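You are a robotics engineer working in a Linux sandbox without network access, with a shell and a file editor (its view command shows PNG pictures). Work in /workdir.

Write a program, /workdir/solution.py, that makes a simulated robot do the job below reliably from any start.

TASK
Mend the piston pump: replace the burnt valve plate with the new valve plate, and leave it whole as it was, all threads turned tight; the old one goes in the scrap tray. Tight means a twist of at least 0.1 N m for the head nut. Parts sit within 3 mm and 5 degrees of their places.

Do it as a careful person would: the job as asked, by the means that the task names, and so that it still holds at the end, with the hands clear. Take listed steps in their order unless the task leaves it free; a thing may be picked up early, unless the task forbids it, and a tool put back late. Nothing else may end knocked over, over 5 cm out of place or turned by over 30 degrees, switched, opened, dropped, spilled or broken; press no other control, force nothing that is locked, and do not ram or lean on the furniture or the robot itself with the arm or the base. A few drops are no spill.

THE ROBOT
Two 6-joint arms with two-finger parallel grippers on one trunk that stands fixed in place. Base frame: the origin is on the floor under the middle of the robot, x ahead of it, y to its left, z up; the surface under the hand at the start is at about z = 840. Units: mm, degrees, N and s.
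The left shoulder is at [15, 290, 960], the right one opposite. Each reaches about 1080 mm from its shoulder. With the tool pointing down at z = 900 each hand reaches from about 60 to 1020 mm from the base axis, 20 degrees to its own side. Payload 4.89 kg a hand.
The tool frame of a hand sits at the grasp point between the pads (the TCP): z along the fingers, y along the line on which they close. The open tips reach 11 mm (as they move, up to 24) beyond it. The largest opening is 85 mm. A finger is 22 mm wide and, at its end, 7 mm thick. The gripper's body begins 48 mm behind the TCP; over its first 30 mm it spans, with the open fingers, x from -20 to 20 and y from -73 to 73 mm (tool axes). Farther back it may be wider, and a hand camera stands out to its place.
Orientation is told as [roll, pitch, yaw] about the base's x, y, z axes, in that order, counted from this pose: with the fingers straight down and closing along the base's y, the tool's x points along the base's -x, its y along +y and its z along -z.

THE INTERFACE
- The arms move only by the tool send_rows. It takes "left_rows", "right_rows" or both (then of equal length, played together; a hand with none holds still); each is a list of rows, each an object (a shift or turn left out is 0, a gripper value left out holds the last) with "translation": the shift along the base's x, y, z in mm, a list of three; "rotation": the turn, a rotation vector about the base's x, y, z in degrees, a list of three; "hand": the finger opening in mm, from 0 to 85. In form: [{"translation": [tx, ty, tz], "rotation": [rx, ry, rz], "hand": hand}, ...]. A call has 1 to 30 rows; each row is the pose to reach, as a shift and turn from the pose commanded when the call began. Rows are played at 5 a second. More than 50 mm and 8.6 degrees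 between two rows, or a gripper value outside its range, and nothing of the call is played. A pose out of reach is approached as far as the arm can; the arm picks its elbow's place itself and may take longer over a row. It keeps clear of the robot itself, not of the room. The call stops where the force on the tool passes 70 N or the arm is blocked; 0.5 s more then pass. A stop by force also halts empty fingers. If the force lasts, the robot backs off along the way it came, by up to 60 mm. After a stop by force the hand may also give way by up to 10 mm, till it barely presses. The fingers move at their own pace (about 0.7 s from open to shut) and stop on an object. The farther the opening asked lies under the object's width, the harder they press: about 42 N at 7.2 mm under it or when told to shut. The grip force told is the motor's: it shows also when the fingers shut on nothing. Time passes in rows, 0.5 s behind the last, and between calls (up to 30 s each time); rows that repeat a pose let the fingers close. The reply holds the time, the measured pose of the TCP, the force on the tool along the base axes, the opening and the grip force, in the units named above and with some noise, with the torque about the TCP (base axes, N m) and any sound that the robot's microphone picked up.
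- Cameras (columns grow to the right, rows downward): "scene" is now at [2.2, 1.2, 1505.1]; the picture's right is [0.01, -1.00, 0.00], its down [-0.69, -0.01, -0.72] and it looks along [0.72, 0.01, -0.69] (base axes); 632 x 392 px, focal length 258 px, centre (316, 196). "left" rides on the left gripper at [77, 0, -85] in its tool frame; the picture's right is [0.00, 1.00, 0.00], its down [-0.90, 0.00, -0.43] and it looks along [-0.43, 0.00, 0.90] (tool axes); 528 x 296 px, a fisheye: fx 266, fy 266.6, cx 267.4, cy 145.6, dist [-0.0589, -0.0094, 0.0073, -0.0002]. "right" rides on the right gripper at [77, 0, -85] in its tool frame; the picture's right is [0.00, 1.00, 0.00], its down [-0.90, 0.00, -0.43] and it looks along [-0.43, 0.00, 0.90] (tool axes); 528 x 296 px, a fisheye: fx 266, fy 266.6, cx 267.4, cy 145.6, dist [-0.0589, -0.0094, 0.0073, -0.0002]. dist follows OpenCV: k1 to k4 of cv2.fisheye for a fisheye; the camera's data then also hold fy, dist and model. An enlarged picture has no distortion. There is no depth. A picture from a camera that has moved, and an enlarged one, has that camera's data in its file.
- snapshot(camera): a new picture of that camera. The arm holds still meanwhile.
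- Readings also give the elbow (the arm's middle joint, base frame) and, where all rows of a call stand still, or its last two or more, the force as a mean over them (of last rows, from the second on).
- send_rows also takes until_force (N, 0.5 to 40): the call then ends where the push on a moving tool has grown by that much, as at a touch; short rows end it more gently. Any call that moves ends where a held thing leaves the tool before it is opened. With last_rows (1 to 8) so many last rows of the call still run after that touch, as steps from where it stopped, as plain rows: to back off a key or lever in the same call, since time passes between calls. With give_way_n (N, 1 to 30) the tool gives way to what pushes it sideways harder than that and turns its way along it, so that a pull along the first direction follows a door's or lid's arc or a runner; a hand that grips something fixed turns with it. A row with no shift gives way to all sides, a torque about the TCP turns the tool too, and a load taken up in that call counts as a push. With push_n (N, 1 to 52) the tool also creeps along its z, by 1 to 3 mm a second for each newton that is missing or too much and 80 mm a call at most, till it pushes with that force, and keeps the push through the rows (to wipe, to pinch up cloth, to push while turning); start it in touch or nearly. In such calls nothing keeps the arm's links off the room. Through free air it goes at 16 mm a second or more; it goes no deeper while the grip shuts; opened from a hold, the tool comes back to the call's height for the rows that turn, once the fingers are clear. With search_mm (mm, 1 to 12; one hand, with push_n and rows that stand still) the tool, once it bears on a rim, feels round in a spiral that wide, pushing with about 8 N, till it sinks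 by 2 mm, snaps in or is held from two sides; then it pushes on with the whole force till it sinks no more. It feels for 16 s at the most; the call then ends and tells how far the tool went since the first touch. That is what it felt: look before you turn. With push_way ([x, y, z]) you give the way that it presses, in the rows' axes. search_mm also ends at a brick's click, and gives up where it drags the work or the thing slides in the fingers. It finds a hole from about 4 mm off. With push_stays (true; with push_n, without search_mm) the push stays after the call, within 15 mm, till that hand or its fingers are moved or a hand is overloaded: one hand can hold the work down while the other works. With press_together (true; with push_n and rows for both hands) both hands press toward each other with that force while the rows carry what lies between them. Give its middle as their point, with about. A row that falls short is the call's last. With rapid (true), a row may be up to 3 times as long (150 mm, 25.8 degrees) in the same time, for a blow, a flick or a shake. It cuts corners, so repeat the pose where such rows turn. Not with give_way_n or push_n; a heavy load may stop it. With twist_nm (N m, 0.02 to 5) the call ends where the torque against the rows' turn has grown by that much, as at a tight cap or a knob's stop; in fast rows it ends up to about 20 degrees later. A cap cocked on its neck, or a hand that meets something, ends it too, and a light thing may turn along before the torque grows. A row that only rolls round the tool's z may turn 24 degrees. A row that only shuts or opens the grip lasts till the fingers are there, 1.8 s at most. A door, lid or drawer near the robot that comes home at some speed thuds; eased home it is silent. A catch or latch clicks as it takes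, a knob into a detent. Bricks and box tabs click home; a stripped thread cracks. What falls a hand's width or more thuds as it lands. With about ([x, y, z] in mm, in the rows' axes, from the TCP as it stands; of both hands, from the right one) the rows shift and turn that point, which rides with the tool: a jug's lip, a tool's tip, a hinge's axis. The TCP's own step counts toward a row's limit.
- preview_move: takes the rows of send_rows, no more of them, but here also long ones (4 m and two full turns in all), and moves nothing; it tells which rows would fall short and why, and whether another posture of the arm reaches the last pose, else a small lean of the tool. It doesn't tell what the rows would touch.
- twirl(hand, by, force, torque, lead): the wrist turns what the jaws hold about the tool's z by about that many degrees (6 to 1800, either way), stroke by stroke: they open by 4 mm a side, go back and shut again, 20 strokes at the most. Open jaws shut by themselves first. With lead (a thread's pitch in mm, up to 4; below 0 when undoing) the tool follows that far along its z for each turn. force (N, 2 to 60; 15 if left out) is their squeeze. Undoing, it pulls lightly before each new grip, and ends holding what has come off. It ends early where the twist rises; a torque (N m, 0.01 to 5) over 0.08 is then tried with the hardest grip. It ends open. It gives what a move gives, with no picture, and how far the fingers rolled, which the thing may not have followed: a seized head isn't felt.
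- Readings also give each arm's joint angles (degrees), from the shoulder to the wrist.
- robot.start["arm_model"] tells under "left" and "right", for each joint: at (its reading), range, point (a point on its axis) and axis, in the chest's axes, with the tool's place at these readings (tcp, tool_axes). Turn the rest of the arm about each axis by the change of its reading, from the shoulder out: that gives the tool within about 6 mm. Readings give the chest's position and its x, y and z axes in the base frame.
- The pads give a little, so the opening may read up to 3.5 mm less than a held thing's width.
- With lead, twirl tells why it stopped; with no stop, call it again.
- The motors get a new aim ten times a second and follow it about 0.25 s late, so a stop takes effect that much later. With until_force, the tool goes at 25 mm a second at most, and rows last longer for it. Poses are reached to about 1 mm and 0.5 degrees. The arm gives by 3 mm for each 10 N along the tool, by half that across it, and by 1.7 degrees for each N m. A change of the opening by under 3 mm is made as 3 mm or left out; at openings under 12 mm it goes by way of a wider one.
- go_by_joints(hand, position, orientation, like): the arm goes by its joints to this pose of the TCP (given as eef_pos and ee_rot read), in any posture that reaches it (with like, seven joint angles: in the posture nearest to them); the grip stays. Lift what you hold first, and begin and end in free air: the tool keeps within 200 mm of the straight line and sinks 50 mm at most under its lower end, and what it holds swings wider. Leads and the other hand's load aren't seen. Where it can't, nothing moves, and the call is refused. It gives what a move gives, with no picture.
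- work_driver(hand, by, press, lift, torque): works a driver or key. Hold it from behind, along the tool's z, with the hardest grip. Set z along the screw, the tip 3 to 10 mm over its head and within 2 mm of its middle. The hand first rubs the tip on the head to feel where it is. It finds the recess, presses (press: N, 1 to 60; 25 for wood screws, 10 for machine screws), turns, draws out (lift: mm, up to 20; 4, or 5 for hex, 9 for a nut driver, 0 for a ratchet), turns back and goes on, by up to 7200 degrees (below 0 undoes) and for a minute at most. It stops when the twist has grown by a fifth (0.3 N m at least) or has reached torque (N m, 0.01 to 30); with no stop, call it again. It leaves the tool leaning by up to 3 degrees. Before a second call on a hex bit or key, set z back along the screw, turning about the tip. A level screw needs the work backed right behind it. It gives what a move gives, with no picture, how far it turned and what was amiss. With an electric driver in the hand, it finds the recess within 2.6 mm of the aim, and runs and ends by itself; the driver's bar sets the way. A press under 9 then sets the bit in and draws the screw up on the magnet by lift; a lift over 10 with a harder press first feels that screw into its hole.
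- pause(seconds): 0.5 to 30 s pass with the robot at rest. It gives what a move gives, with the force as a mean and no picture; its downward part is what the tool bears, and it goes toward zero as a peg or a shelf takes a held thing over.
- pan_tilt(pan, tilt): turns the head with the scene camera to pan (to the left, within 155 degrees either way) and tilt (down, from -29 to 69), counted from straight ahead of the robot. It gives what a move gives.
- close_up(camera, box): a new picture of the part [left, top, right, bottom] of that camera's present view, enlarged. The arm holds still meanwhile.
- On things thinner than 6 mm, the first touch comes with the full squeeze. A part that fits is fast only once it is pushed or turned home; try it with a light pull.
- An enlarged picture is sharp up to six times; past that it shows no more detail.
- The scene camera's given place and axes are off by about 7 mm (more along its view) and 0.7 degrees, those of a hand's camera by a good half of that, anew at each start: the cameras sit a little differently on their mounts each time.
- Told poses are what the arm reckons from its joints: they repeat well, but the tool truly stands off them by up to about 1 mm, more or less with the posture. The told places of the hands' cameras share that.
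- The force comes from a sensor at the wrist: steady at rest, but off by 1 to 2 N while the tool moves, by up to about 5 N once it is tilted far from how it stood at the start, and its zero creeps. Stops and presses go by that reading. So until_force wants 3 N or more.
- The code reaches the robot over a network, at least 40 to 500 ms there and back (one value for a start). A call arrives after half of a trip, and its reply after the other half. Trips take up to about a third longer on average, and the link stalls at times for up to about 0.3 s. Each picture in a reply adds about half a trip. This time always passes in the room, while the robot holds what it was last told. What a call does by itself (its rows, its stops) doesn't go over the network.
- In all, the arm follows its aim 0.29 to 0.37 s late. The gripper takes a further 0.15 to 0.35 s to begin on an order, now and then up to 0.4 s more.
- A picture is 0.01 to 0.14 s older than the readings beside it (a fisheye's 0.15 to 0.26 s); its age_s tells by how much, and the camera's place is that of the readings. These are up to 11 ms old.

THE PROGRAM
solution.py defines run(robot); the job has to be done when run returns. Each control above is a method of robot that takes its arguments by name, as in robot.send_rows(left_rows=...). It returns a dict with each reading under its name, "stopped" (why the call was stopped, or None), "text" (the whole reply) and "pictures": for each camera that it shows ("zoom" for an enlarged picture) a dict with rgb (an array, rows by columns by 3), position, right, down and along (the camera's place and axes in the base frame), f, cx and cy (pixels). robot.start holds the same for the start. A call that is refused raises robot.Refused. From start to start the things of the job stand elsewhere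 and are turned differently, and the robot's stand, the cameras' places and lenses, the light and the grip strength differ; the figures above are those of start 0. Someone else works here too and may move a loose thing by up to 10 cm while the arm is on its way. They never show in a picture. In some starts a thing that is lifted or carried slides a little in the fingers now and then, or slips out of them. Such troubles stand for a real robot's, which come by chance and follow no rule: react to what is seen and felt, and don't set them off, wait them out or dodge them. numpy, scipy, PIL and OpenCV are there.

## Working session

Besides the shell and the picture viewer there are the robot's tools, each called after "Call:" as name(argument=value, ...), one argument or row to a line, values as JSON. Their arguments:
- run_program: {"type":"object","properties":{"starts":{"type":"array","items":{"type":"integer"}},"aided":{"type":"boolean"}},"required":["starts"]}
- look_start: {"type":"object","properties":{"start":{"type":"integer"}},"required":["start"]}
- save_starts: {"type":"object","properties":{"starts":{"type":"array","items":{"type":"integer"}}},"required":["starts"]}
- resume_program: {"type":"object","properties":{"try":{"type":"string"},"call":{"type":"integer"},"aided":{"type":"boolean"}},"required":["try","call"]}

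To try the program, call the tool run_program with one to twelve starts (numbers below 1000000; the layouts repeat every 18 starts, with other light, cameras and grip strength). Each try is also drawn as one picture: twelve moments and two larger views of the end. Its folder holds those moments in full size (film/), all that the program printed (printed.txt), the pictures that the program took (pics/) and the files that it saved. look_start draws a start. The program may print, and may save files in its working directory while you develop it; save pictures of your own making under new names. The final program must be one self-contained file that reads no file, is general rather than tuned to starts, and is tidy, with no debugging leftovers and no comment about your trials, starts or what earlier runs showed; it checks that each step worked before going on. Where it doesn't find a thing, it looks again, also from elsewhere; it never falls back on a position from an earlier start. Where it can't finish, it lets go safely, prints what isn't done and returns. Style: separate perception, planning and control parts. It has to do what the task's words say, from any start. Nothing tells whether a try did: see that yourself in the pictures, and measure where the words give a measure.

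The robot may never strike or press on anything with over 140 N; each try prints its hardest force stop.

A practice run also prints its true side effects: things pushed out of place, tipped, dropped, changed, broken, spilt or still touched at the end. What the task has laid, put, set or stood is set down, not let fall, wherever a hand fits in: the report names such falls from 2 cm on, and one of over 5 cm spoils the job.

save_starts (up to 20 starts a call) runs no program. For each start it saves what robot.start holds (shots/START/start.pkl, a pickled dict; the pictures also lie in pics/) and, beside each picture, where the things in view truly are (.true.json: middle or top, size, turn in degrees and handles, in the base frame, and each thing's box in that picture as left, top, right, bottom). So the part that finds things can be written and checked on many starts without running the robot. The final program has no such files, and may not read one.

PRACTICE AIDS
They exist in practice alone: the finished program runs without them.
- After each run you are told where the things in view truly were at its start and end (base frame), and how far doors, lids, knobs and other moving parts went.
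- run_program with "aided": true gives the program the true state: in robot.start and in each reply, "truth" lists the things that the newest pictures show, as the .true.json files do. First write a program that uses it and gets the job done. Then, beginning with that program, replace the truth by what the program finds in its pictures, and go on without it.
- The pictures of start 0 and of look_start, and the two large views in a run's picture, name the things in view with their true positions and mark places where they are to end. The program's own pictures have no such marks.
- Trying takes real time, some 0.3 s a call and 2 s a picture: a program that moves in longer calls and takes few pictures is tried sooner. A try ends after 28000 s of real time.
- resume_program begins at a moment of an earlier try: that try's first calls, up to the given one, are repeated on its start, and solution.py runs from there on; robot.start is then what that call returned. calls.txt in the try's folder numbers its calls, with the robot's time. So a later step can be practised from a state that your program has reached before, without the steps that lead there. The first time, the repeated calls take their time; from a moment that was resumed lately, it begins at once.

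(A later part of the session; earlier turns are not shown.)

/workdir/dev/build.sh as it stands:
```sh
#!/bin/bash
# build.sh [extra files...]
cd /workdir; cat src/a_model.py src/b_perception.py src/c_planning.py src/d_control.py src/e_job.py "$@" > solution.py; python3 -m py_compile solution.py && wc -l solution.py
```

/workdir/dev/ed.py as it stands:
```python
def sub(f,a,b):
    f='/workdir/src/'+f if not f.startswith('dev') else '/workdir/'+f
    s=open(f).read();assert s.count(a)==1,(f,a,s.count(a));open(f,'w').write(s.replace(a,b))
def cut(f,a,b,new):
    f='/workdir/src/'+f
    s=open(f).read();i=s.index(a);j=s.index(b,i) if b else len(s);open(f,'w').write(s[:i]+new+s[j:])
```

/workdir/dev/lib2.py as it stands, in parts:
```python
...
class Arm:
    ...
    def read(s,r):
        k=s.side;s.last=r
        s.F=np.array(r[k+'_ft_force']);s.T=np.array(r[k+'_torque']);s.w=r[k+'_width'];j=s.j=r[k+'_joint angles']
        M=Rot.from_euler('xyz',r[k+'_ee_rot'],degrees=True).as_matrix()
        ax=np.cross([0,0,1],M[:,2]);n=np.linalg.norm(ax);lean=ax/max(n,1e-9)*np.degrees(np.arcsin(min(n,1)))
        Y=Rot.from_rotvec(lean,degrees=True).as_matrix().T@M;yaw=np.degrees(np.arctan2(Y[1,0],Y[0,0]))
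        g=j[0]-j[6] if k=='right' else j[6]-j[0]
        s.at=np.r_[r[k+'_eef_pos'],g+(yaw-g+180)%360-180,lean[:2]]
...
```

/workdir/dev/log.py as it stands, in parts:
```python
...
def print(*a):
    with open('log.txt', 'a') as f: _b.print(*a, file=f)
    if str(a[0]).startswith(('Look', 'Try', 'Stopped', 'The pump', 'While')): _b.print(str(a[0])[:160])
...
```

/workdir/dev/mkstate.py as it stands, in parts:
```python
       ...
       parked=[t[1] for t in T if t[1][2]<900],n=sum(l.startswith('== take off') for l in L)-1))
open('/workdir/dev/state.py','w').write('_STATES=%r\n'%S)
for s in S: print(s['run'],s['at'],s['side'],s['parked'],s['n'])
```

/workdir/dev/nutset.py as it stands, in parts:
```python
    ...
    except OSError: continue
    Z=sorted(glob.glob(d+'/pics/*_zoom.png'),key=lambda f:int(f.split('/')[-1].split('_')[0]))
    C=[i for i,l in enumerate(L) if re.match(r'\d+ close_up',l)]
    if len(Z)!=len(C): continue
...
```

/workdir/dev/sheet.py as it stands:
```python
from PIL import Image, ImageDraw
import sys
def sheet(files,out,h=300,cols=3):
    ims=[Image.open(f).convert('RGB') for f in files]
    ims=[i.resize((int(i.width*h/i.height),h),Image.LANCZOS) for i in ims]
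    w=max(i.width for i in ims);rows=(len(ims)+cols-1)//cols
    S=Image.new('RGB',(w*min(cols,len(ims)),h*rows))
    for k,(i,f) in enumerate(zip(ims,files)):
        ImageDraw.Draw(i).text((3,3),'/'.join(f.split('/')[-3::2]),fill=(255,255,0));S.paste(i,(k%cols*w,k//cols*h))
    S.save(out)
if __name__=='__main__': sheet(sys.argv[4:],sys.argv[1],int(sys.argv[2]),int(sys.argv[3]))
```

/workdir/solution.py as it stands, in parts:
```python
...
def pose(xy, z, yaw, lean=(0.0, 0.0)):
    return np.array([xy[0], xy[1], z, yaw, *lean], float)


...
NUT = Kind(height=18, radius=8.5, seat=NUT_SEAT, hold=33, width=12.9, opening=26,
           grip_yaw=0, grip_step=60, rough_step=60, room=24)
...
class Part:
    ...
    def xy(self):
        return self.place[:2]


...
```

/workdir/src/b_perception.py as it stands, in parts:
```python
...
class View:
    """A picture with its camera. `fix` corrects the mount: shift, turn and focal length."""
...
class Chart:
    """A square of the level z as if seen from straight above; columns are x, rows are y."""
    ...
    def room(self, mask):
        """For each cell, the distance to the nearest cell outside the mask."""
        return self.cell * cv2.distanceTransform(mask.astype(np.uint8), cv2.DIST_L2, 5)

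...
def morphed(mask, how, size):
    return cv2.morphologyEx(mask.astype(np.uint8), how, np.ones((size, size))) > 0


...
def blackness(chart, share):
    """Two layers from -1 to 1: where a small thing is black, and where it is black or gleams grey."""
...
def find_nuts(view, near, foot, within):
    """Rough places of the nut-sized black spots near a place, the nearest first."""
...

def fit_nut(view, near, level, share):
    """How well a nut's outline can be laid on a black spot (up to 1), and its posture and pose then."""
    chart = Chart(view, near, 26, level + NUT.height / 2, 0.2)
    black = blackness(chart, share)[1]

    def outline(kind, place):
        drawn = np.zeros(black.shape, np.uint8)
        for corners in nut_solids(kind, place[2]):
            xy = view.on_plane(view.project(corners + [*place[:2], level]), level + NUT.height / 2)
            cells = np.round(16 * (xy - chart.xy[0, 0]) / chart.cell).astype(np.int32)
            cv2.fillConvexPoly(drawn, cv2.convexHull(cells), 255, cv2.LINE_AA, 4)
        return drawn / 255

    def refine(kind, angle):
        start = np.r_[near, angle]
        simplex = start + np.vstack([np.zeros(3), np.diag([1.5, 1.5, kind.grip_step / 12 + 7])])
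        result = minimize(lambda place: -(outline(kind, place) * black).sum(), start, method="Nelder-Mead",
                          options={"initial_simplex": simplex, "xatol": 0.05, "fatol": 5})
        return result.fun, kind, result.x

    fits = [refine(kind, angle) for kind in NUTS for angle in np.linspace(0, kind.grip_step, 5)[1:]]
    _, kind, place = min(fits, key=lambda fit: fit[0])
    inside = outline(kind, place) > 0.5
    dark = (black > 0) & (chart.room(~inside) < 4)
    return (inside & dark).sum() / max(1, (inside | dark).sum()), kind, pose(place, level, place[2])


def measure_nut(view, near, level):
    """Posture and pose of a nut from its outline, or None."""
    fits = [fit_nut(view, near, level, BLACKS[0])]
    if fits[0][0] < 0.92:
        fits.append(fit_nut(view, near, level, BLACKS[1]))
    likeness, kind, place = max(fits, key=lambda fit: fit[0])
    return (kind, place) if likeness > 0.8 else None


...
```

```bash
cd /workdir && cat > dev/br.py <<'E'
import sys,re
L=open(f'/workdir/runs/{sys.argv[1]}/log.txt').read().split('\n');a,b=int(sys.argv[2]),int(sys.argv[3]);n=0;allm=len(sys.argv)>4
R=lambda s:re.sub(r'-?\d+\.\d+',lambda m:str(round(float(m.group()))),s).replace(', ',',')
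for l in L:
    m=re.match(r'(\d+) ',l)
    if m: n=int(m.group(1))
    if not a<=n<=b or 'find_nuts' in l or 'snapshot' in l or l.startswith('      T'): continue
    if 'close_up' in l: who=l.split()[2].split('<')[-1];continue
    if 'measure_nut' in l:
        r=l.split('->')[1].rsplit(' ',1)[0]
        if 'None' not in r or who!='search': print(n,'   M',who,R(r).replace(',0,0]',']'))
        continue
    if m:
        w=l.split()
        if not allm and w[3].startswith('move') and 'stopped' not in l: continue
        br=re.findall(r'\[.*?\]',l)
        print(n,w[2],w[3],R(br[0]),R(br[1]),'F',R(br[2]),l.split(' w ')[1].split('real')[0][:50].strip()) if len(br)>2 else None
    else: print(l[:90])
E
python3 dev/br.py 061_start554 50 210 | head -120
```

```text
69    M search  ['K0',[759,24,1005,48]]
71    M stays_put  None
76    M search  ['K0',[859,-290,839,47]]
83    M search  ['K0',[758,32,1005,54]]
91    M search  ['K0',[755,25,1005,53]]
93    M stays_put  ['K0',[756,23,1005,54]]
96    M pick  None
114    M search  ['K0',[759,23,1005,49]]
116    M stays_put  ['K0',[757,22,1005,55]]
119    M pick  None
120 l feel<reach_down<pick [760,23,1039] [0,0,-11] F [0,0,0] 45.9 0
121 l fingers<clasp<pick [761,27,1040] [0,0,-11] F [2,10,2] 12.9 31
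122 l move<lift<pick [759,23,1064] [0,0,-11] F [0,0,0] 0.0 25 stopped in row 3 (left hand): the held thin
Looking for the head nut: stopped in row 3 (left hand): the held thing left the tool; the 
125    M is_seated  None
146    M search  ['K0',[759,24,1005,45]]
148    M stays_put  None
154    M search  ['K0',[859,-288,839,47]]
160    M search  ['K0',[758,33,1005,50]]
172    M search  ['K0',[755,25,1005,49]]
174    M stays_put  ['K0',[756,23,1005,49]]
177    M pick  None
195    M search  ['K0',[759,23,1005,47]]
197    M stays_put  ['K0',[757,22,1005,48]]
200    M pick  None
201 l feel<reach_down<pick [759,23,1038] [0,0,-13] F [0,0,0] 46.2 0
202 l fingers<clasp<pick [761,27,1040] [0,0,-13] F [2,10,4] 12.9 30
Trying again: the hand fell short of its pose.
204 l move<travel<go [758,23,1088] [0,0,-13] F [0,0,0] 0.0 19 stopped in row 2 (left hand): the held thin
Stopped: stopped in row 2 (left hand): the held thing left the tool; the commanded pose is
207 l set_down<lay<park [511,-155,864] [0,0,-22] F [0,0,1] 0.0 19 TOUCH
208 l release<lay<park [511,-155,886] [0,0,-22] F [0,0,-1] 13.9 0
```

```bash
cd /workdir && cat > dev/pic.py <<'E'
"""pic.py out h cols RUN call ... [RUN call ...]: the zoom pictures of these calls"""
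import sys,re,glob;sys.path.insert(0,'/workdir/dev')
from sheet import sheet
def zoom(run,call):
    d='/workdir/runs/'+run
    C=[int(l.split()[0]) for l in open(d+'/log.txt') if re.match(r'\d+ close_up',l)]
    Z=sorted(glob.glob(d+'/pics/*_zoom.png'),key=lambda f:int(f.split('/')[-1].split('_')[0]))[-len(C):]
    return Z[C.index(call)]
if __name__=='__main__':
    F=[]
    for a in sys.argv[4:]:
        if '_' in a: run=a
        else: F.append(zoom(run,int(a)))
    sheet(F,sys.argv[1],int(sys.argv[2]),int(sys.argv[3]))
E
grep -A2 "is_seated {" runs/061_start554/log.txt | cut -c1-120; python3 dev/br.py 061_start553 45 100 | head -40;  echo; grep -n DROP runs/061_start552/log.txt;  python3 dev/br.py 061_start552 230 290 | head -40
```

```text
48 close_up close_up<measure<is_seated {'camera': 'left', 'box': [229, 90, 309, 170]} real 188
    find_nuts [[759.19, 27.8], 1008.8, 6] -> [[760.72, 27.94]] 0.0s
    measure_nut [[760.72, 27.94], 1008.8] -> None 0.4s
--
50 close_up close_up<measure<is_seated {'camera': 'left', 'box': [230, 89, 310, 169]} real 191
    find_nuts [[759.19, 27.8], 1008.8, 6] -> [] 0.0s
51 146.5 l move<travel<go 6 [750.5, 31.9, 1095.1] [0.0, 0.1, -19.8] F [0.4, 0.8, 0.0] Tz 0.01 w 85.3 0   real 193
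--
125 close_up close_up<measure<is_seated {'camera': 'left', 'box': [229, 90, 309, 170]} real 291
    find_nuts [[759.19, 27.8], 1008.8, 6] -> [[760.8, 27.96]] 0.0s
    measure_nut [[760.8, 27.96], 1008.8] -> None 0.4s
--
127 close_up close_up<measure<is_seated {'camera': 'left', 'box': [230, 89, 310, 169]} real 294
    find_nuts [[759.19, 27.8], 1008.8, 6] -> [] 0.0s
128 233.9 l move<travel<go 13 [750.3, 27.0, 1096.2] [0.0, 0.0, -20.0] F [0.3, 0.2, -0.1] Tz 0.0 w 85.3 0   real 296
69    M search  ['K0',[1110,133,840,38]]
86    M search  ['K94',[418,154,840,269]]
100    M search  ['K0',[775,167,852,65]]

96:DROP 0 [ 759.  -73. 1076.   22.   -0.    0.]
137:DROP 33 [ 675. -160. 1076.   18.    0.   -0.]
269:DROP 24 [ 671.  -85. 1076.   23.   -0.    0.]
231    M search  ['K94',[641,-124,841,428]]
233    M stays_put  ['K94',[640,-124,841,66]]
236    M pick  None
237 r feel<reach_down<pick [635,-139,874] [0,40,-112] F [1,1,2] 52.5 1 TOUCH
242    M pick  None
247    M search  ['K94',[641,-124,841,66]]
249    M stays_put  ['K94',[640,-123,841,426]]
252    M pick  None
253 r feel<reach_down<pick [635,-139,875] [0,40,-114] F [0,1,2] 52.5 0 TOUCH
Trying again: the head nut could not be picked up.
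258    M pick  None
263    M search  ['K94',[641,-124,841,67]]
265    M stays_put  ['K94',[640,-124,841,66]]
268    M pick  None
269 r feel<reach_down<pick [635,-139,875] [0,40,-114] F [0,2,3] 52.5 0 TOUCH
274    M pick  None
279    M search  ['K94',[641,-124,841,67]]
281    M stays_put  None
283    M stays_put  ['K94',[642,-124,841,426]]
286    M pick  None
287 r feel<reach_down<pick [635,-139,874] [0,40,-113] F [0,1,2] 52.5 0 TOUCH
```

```bash
cd /workdir && python3 dev/br.py 061_start366 90 345 | awk 'NR<34 || NR>112' | head -70; echo; python3 dev/br.py 061_start559 95 190 | head -60
```

```text
91 r move<lift<pick [617,-242,1071] [0,0,53] F [0,0,0] 0.0 19 stopped in row 8 (right hand): the held thi
Looking for the head nut: stopped in row 8 (right hand): the held thing left the tool; the
96    M search  ['K0',[637,-113,842,48]]
98    M stays_put  ['K94',[637,-112,842,411]]
101    M pick  ['K94',[639,-111,842,52]]
105    M pick  ['K94',[639,-111,842,52]]
106 r feel<reach_down<pick [632,-121,892] [0,-30,51] F [-2,-2,0] 52.5 0 TOUCH
111    M pick  ['K94',[639,-111,842,411]]
112 r feel<reach_down<pick [631,-121,892] [0,-30,51] F [-1,-2,0] 52.5 0 TOUCH
117    M pick  ['K94',[639,-111,842,411]]
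118 r feel<reach_down<pick [631,-121,892] [0,-30,51] F [-1,-2,0] 52.5 0 TOUCH
123    M pick  ['K94',[639,-111,842,411]]
124 r feel<reach_down<pick [632,-120,891] [0,-30,52] F [-1,-1,0] 52.5 0 TOUCH
129    M pick  ['K94',[639,-111,842,412]]
130 r feel<reach_down<pick [632,-121,891] [0,-30,52] F [-2,-1,0] 52.5 0 TOUCH
135    M pick  ['K94',[639,-111,842,51]]
136 r feel<reach_down<pick [632,-121,890] [0,-30,51] F [-1,-2,-1] 52.1 0 TOUCH
141    M pick  ['K94',[639,-111,842,51]]
142 r feel<reach_down<pick [632,-122,890] [0,-30,51] F [-1,-2,0] 52.1 0 TOUCH
Trying again: the head nut could not be picked up.
147    M pick  ['K94',[639,-111,842,51]]
148 r feel<reach_down<pick [632,-121,890] [0,-30,51] F [-1,-2,0] 52.5 0 TOUCH
153    M pick  ['K94',[639,-111,842,51]]
154 r feel<reach_down<pick [632,-120,890] [0,-30,51] F [-1,-2,0] 52.1 0 TOUCH
159    M pick  ['K94',[639,-111,842,411]]
160 r feel<reach_down<pick [632,-121,889] [0,-30,51] F [-1,-2,-1] 52.1 0 TOUCH
165    M pick  ['K94',[639,-111,842,51]]
166 r feel<reach_down<pick [632,-121,889] [0,-30,51] F [-1,-2,0] 52.1 0 TOUCH
171    M pick  ['K94',[639,-111,842,51]]
172 r feel<reach_down<pick [631,-121,889] [0,-30,51] F [-1,-2,-1] 52.5 0 TOUCH
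177    M pick  ['K94',[639,-111,842,411]]
178 r feel<reach_down<pick [632,-121,888] [0,-30,51] F [-1,-2,0] 52.5 0 TOUCH
183    M pick  ['K94',[639,-111,842,411]]

95 l venture<pick<bring_near [670,-91,938] [0,-15,40] F [0,0,0] 85.3 0
96    M pick  ['K94',[675,-86,841,404]]
97 l feel<reach_down<pick [670,-90,875] [0,-15,44] F [-1,0,1] 52.5 0 TOUCH
98 l fingers<clasp<pick [670,-90,876] [0,-15,44] F [0,0,2] 15.6 20
99 l move<lift<pick [670,-90,895] [0,-15,44] F [0,0,-2] 0.0 17 stopped in row 2 (left hand): the held thin
Looking for the head nut: stopped in row 2 (left hand): the held thing left the tool; the 
108    M search  ['K94',[669,-88,841,402]]
110    M stays_put  ['K94',[669,-87,841,40]]
113    M pick  ['K94',[671,-90,841,400]]
114 l feel<reach_down<pick [671,-91,878] [0,-3,40] F [0,-1,2] 52.0 0 TOUCH
118 l venture<pick<bring_near [666,-95,938] [0,-15,40] F [0,0,-1] 85.3 0
119    M pick  ['K0',[670,-91,841,46]]
122 l venture<pick<bring_near [666,-95,944] [0,-15,46] F [0,0,0] 85.3 0
123    M pick  ['K94',[671,-90,841,398]]
126 l venture<pick<bring_near [666,-94,938] [0,-15,37] F [0,0,0] 85.3 0
127    M pick  ['K0',[671,-91,841,45]]
130 l venture<pick<bring_near [666,-95,944] [0,-15,45] F [0,0,0] 85.3 0
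131    M pick  ['K94',[672,-90,841,398]]
134 l venture<pick<bring_near [666,-95,938] [0,-15,38] F [0,0,-1] 85.3 0
135    M pick  ['K0',[671,-90,841,45]]
138 l venture<pick<bring_near [666,-95,944] [0,-15,45] F [0,0,-1] 85.3 0
139    M pick  ['K94',[672,-90,841,398]]
142 l venture<pick<bring_near [667,-94,938] [0,-15,38] F [0,0,-1] 85.3 0
143    M pick  ['K0',[671,-90,841,45]]
Trying again: the head nut could not be picked up.
146 l venture<pick<bring_near [666,-95,944] [0,-15,45] F [-1,0,-1] 85.3 0
147    M pick  ['K94',[671,-90,841,398]]
150 l venture<pick<bring_near [666,-94,938] [0,-15,38] F [0,0,0] 85.3 0
151    M pick  ['K0',[670,-91,841,45]]
154 l venture<pick<bring_near [666,-95,943] [0,-15,44] F [1,0,0] 85.3 0
155    M pick  ['K0',[671,-91,841,47]]
156 l feel<reach_down<pick [666,-96,876] [0,-15,47] F [0,0,-1] 46.0 0
157 l fingers<clasp<pick [666,-97,881] [0,-15,47] F [0,-3,8] 0.0 11
158 l fingers<clasp<pick [666,-97,881] [0,-15,47] F [0,0,0] 26.0 0
162 l venture<pick<bring_near [666,-95,944] [0,-15,47] F [0,0,0] 85.3 0
163    M pick  ['K94',[675,-93,841,364]]
166 l venture<pick<bring_near [675,-96,938] [0,-8,94] F [0,-1,1] 85.3 0
167    M pick  ['K94',[676,-94,841,364]]
168 l feel<reach_down<pick [676,-97,869] [0,-8,94] F [0,-1,0] 52.5 0
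169 l fingers<clasp<pick [676,-97,869] [0,-8,94] F [-1,-1,0] 17.9 21
173 l move<lay<park [544,-119,936] [0,-4,112] F [0,0,0] 0.0 17 stopped in row 6 (left hand): the held thin
Looking for the head nut: stopped in row 6 (left hand): the held thing left the tool; the 
178    M search  ['K94',[552,-150,839,28]]
180    M stays_put  ['K94',[553,-149,839,387]]
183    M pick  ['K94',[554,-150,839,389]]
184 l feel<reach_down<pick [554,-150,867] [0,0,-61] F [0,0,1] 52.0 0
185 l fingers<clasp<pick [554,-150,867] [0,0,-61] F [0,-1,1] 17.9 21
190 l set_down<lay<park [505,-206,867] [0,0,-23] F [-1,0,2] 17.9 21 TOUCH
```

```bash
cd /workdir && python3 dev/br.py 061_start553 100 135 a | head -30; python3 dev/pic.py /tmp/a.png 320 5 061_start554 48 50 96 069 061_start552 231 236 061_start366 101 061_start559 96 119 123 061_start553 100 102 104 2>&1 | tail -1
```

```text
100    M search  ['K0',[775,167,852,65]]
101 l move<stays_put<search [672,177,1097] [0,0,-14] F [0,-1,0] 85.3 0
103 l move<stays_put<search [684,77,1096] [0,0,-14] F [0,0,0] 85.3 0
104    M stays_put  ['K0',[776,165,852,19]]
105 l move<travel<go [763,135,1078] [0,-35,66] F [-2,0,0] 85.3 0
106 l move<pick<bring_near [764,135,954] [0,-35,65] F [-2,0,1] 85.3 0
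107    M pick  ['K94',[779,170,852,425]]
108 l move<pick<bring_near [763,135,1077] [0,-35,65] F [-1,0,0] 85.3 0
109 l move<travel<go [766,133,1072] [0,-37,65] F [-2,0,0] 85.3 0
110 l move<pick<bring_near [767,134,947] [0,-38,65] F [-1,0,1] 85.3 0
111    M pick  ['K0',[778,169,852,64]]
112 l move<pick<bring_near [766,133,1071] [0,-37,65] F [-1,0,0] 85.3 0
113 l move<travel<go [766,134,1077] [0,-35,64] F [-2,1,0] 85.3 0
114 l move<pick<bring_near [766,134,953] [0,-35,64] F [-1,0,0] 85.3 0
115    M pick  ['K94',[779,171,852,65]]
116 l move<pick<bring_near [766,135,1077] [0,-35,65] F [-1,0,0] 85.3 0
117 l move<travel<go [767,133,1072] [0,-38,66] F [-2,0,0] 85.3 0
118 l move<pick<bring_near [767,133,947] [0,-38,66] F [-1,0,0] 85.3 0
119    M pick  ['K0',[779,170,852,65]]
120 l move<pick<bring_near [767,133,1070] [0,-38,65] F [-1,0,0] 85.3 0
121 l move<travel<go [767,133,1077] [0,-38,66] F [-2,0,-1] 85.3 0
122 l move<pick<bring_near [767,133,953] [0,-38,65] F [-2,0,0] 85.3 0
123    M pick  ['K94',[779,170,852,426]]
124 l move<pick<bring_near [767,134,1077] [0,-37,65] F [-2,0,0] 85.3 0
125 l move<travel<go [767,133,1071] [0,-38,66] F [-1,1,1] 85.3 0
126 l move<pick<bring_near [767,134,948] [0,-38,66] F [-1,1,0] 85.3 0
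127    M pick  ['K0',[778,169,852,66]]
128 l move<pick<bring_near [767,133,1071] [0,-37,66] F [-1,1,0] 85.3 0
129 l move<travel<go [766,134,1077] [0,-38,65] F [-2,0,0] 85.3 0
130 l move<pick<bring_near [766,134,954] [0,-38,66] F [-1,0,0] 85.3 0
```

View /tmp/a.png

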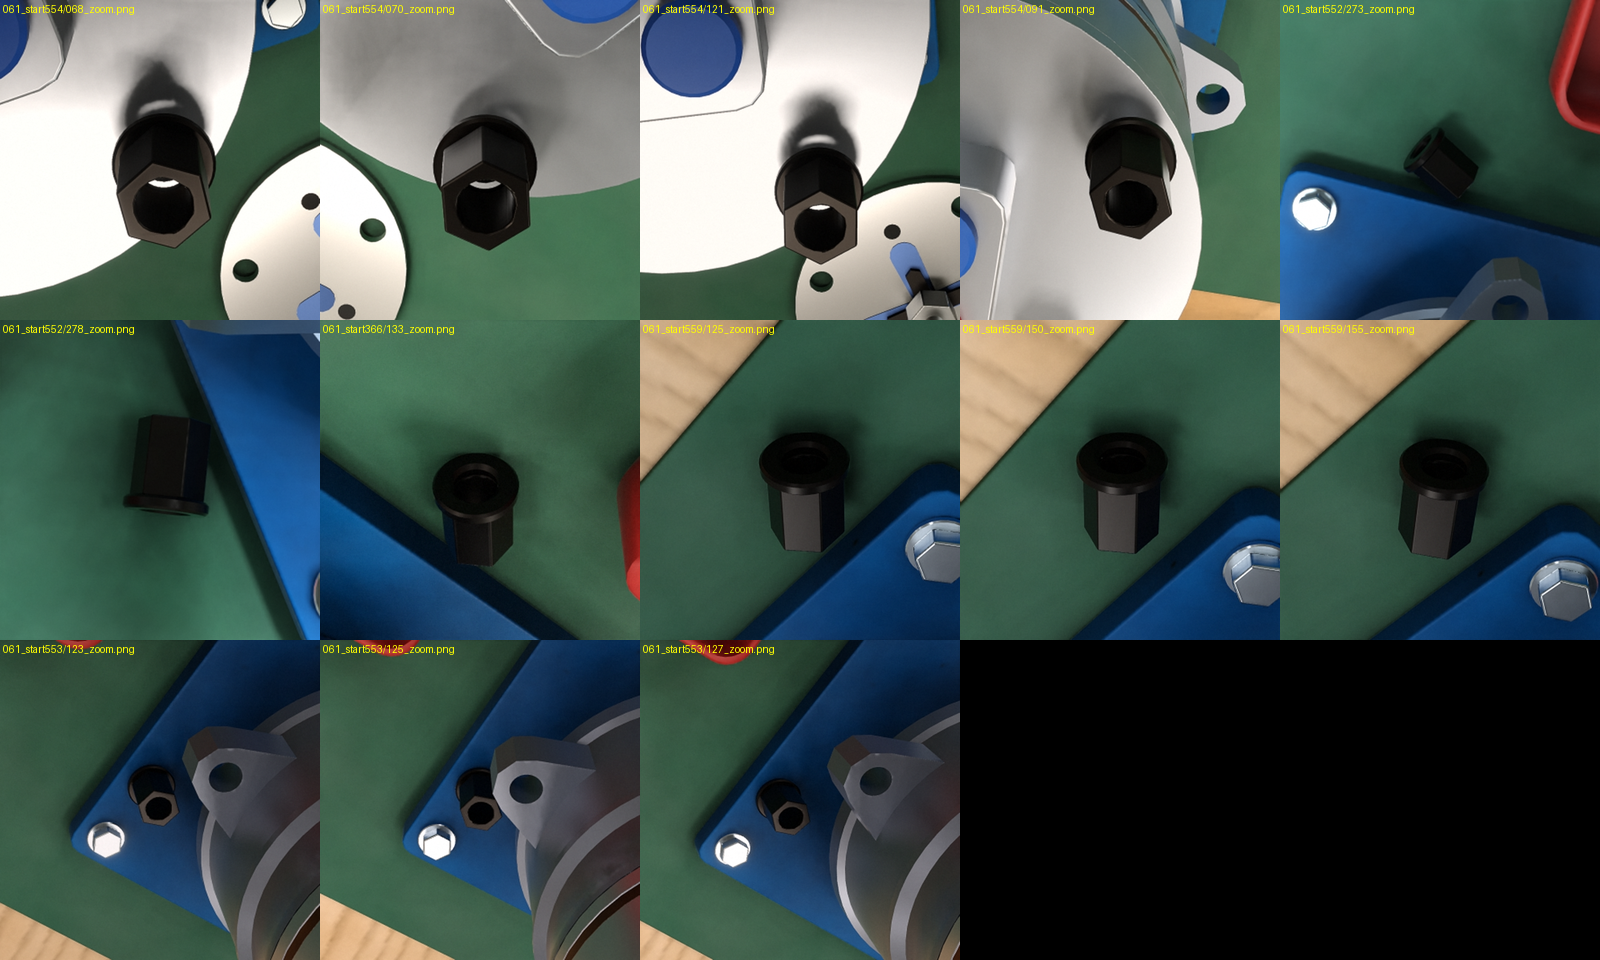

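```bash
cd /workdir && python3 - <<'E'
import sys;sys.path.insert(0,'/workdir/dev')
from ed import *
sub('b_perception.py','''def fit_nut(view, near, level, share):
    """How well a nut's outline can be laid on a black spot (up to 1), and its posture and pose then."""
    chart = Chart(view, near, 26, level + NUT.height / 2, 0.2)
    black = blackness(chart, share)[1]

''','''def fit_nut(view, chart, black, level):
    """How well a nut's outline fits the black spot amid a chart (up to 1), with its posture and pose."""
''')
sub('b_perception.py','start = np.r_[near, angle]','start = np.r_[chart.xy.mean((0, 1)), angle]')
sub('b_perception.py','''    dark = (black > 0) & (chart.room(~inside) < 4)
    return (inside & dark).sum() / max(1, (inside | dark).sum()), kind, pose(place, level, place[2])
''','''    around = morphed(black > 0, cv2.MORPH_OPEN, 11) & (chart.room(~inside) < 4)
    return (black[inside] > 0).sum() / max(1, (inside | around).sum()), kind, pose(place, level, place[2])
''')
sub('b_perception.py','''    fits = [fit_nut(view, near, level, BLACKS[0])]
    if fits[0][0] < 0.92:
        fits.append(fit_nut(view, near, level, BLACKS[1]))
''','''    chart, fits = Chart(view, near, 26, level + NUT.height / 2, 0.2), []
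    for black in (layer for share in BLACKS for layer in blackness(chart, share)[::-1]):
        fits.append(fit_nut(view, chart, black, level))
        if fits[-1][0] > 0.93:
            break
''')
E
dev/build.sh; python3 dev/nutset.py; cat > dev/t26.py <<'E'
import os;os.environ['OMP_NUM_THREADS']='1';os.environ['OPENBLAS_NUM_THREADS']='1'
import sys,json,pickle;sys.path.insert(0,'/workdir')
from solution import *
cv2.setNumThreads(1)
from PIL import Image
def load(f,fix):
    p=json.load(open(f[:-3]+'json'));p['rgb']=np.array(Image.open(f).convert('RGB'));return View(p,np.array(fix))
def one(o):
    v=load(o['f'],o['fix']);near,level,within=o['args'];sp=find_nuts(v,np.array(near),level,within)
    if not sp: return None
    c=Chart(v,sp[0],26,level+9,0.2)
    F=[fit_nut(v,c,l,level) for s in BLACKS for l in blackness(c,s)[::-1]]
    return dict(o,F=[(a,k.tipped,p) for a,k,p in F])
if __name__=='__main__':
    S=pickle.load(open('/tmp/nutset.pkl','rb'))
    from multiprocessing import Pool
    pickle.dump([r for r in Pool(2).map(one,S) if r],open('/tmp/nutfit.pkl','wb'))
E
time python3 dev/t26.py; cat > dev/t28.py <<'E'
import pickle,numpy as np
R=pickle.load(open('/tmp/nutfit.pkl','rb'));G=[]
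for r in R:
    run=r['f'].split('/')[3];F=[]
    for f in r['F']:
        F.append(f)
        if f[0]>.93: break
    i=int(np.argmax([f[0] for f in F]));b=F[i];xy=b[2][:3]
    g=next((g for g in G if g[0]==run and np.linalg.norm(g[1]-xy)<8),None)
    if g is None: g=[run,xy,[]];G.append(g)
    g[2].append('%s>%s%d%s'%({'K0':'S','K94':'L','K180':'U'}[r['old'][0]] if r['old'] else '-',{0:'S',94:'L',180:'U'}[b[1]],100*b[0],' abc'[i].strip()))
for g in G:
    if g[0]<'05' and all(s[:4]=='S>S9' for s in g[2]): continue
    if max(int(s[3:5]) for s in g[2])<78: continue
    print(g[0][:3]+g[0][9:],g[1].round().astype(int).tolist(),' '.join(g[2][:12]))
E
python3 dev/t28.py
```

```text
1647 solution.py
549 286
055365 [408, -8, 839] U>U92 U>U96 U>U93 U>U96 U>U96 U>U96
055365 [446, -234, 839] U>U98 U>U96
055365 [530, -249, 839] L>L88 L>L90b S>S94
055365 [502, -250, 839] L>L90 L>L90 S>S94
055365 [551, -156, 841] L>L86 L>L90
055365 [481, -392, 839] L>L91
055367 [582, -178, 841] L>L91 L>L92
055367 [537, -245, 839] L>L91
055367 [556, -250, 839] S>S92
055367 [548, -332, 839] S>S94 S>S95
055367 [630, -29, 841] ->U79
055367 [632, -21, 841] ->L80b
055552 [724, -117, 1005] ->U87b
055552 [372, -287, 839] L>L88a L>L91b
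055552 [413, -399, 839] L>L91 U>L90b L>L90b U>L90b U>L90b L>L90b U>L90b L>L91b U>L90b ->L91b L>L92b U>L90b
055553 [1108, 162, 840] L>L86
055554 [623, -46, 841] L>L92b L>L92
055554 [500, -156, 839] L>L87
055554 [477, -160, 839] S>S94
055554 [851, -248, 839] L>L90a
055559 [417, -209, 839] L>L89 L>L91
055559 [375, -172, 839] L>L96 L>L95
055559 [524, -155, 839] L>L94
055559 [505, -153, 839] S>S94
055559 [219, -300, 839] ->L78c
061365 [751, -82, 1005] ->L74 ->S86a S>S85 S>S84a ->S73c ->L74 ->S90a S>S84a S>S85 ->S76c
061365 [530, -249, 839] S>S97
061365 [699, -133, 1008] S>S94b
061365 [694, -71, 1008] S>S94a
061365 [756, -133, 1008] S>S89b
061366 [761, -71, 1009] S>S90c
061366 [618, -242, 840] L>L84 L>L86 L>L89
061366 [637, -113, 842] S>S90b L>L91 L>L91 L>L89 L>L88 L>L90 L>L90 L>L90 L>L90 L>L90 L>L91 L>L89
061366 [483, -258, 840] L>L91 L>L91 S>S94 L>L91
061366 [454, -251, 840] L>L90 L>L91 L>L92
061366 [396, -246, 840] S>S98 S>S96 S>S93
061366 [622, -145, 842] L>L88 L>L88 L>L92
061366 [400, -277, 840] S>S94
061366 [753, -133, 1009] ->L74a S>S98
061552 [761, -72, 1008] ->S79 S>S84
061552 [869, -179, 841] L>L85 ->S48 L>L86
061552 [877, -175, 841] L>L87
061552 [501, -255, 839] L>L89b
061552 [481, -263, 839] S>S93
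061552 [724, -120, 1005] U>U89b
061552 [594, -180, 841] S>S93 S>S91 S>S93
061552 [640, -124, 841] ->L78 ->L76b L>L84b L>L86b ->L77b L>L82 L>L82 ->L78 ->L77b L>L83 L>L80 ->L77b
061552 [861, -363, 839] L>L88a
061553 [1110, 133, 840] S>S89a
061553 [418, 155, 840] L>L82a
061553 [775, 167, 852] S>S86 S>S87 L>L89b S>S89 L>L89b S>S90 L>L88b S>S89 S>S90 L>L90 S>S89 S>S89
061554 [760, 28, 1009] ->L78a S>S93b ->S77b S>S94 S>S94 S>S94 ->S77a S>S94b S>S92c ->S77a ->L77a ->S75b
061554 [854, -6, 841] ->L79b ->L80b
061554 [859, -289, 839] S>S90a S>S90
061554 [871, -6, 841] ->L80b ->L79b
061554 [849, 103, 841] ->L80c ->L80b
061554 [746, 251, 839] ->S79b
061559 [761, 28, 1009] S>S88b
061559 [672, -85, 841] L>L87b L>L88 S>S89 L>L86 L>L91 L>L89b L>L92 L>L90 S>S94 L>L92 S>S93 L>L92
061559 [675, -93, 841] L>L89 L>L92
061559 [552, -150, 839] L>L89 L>L90 L>L91
061559 [509, -207, 839] L>L90b
061559 [533, -161, 839] S>S93
061559 [478, -184, 839] S>S96 S>S94 S>S96
061559 [693, 27, 1009] S>S86
061559 [756, -35, 1009] S>S83
real	3m4.510s
user	5m54.698s
sys	0m1.399s
```

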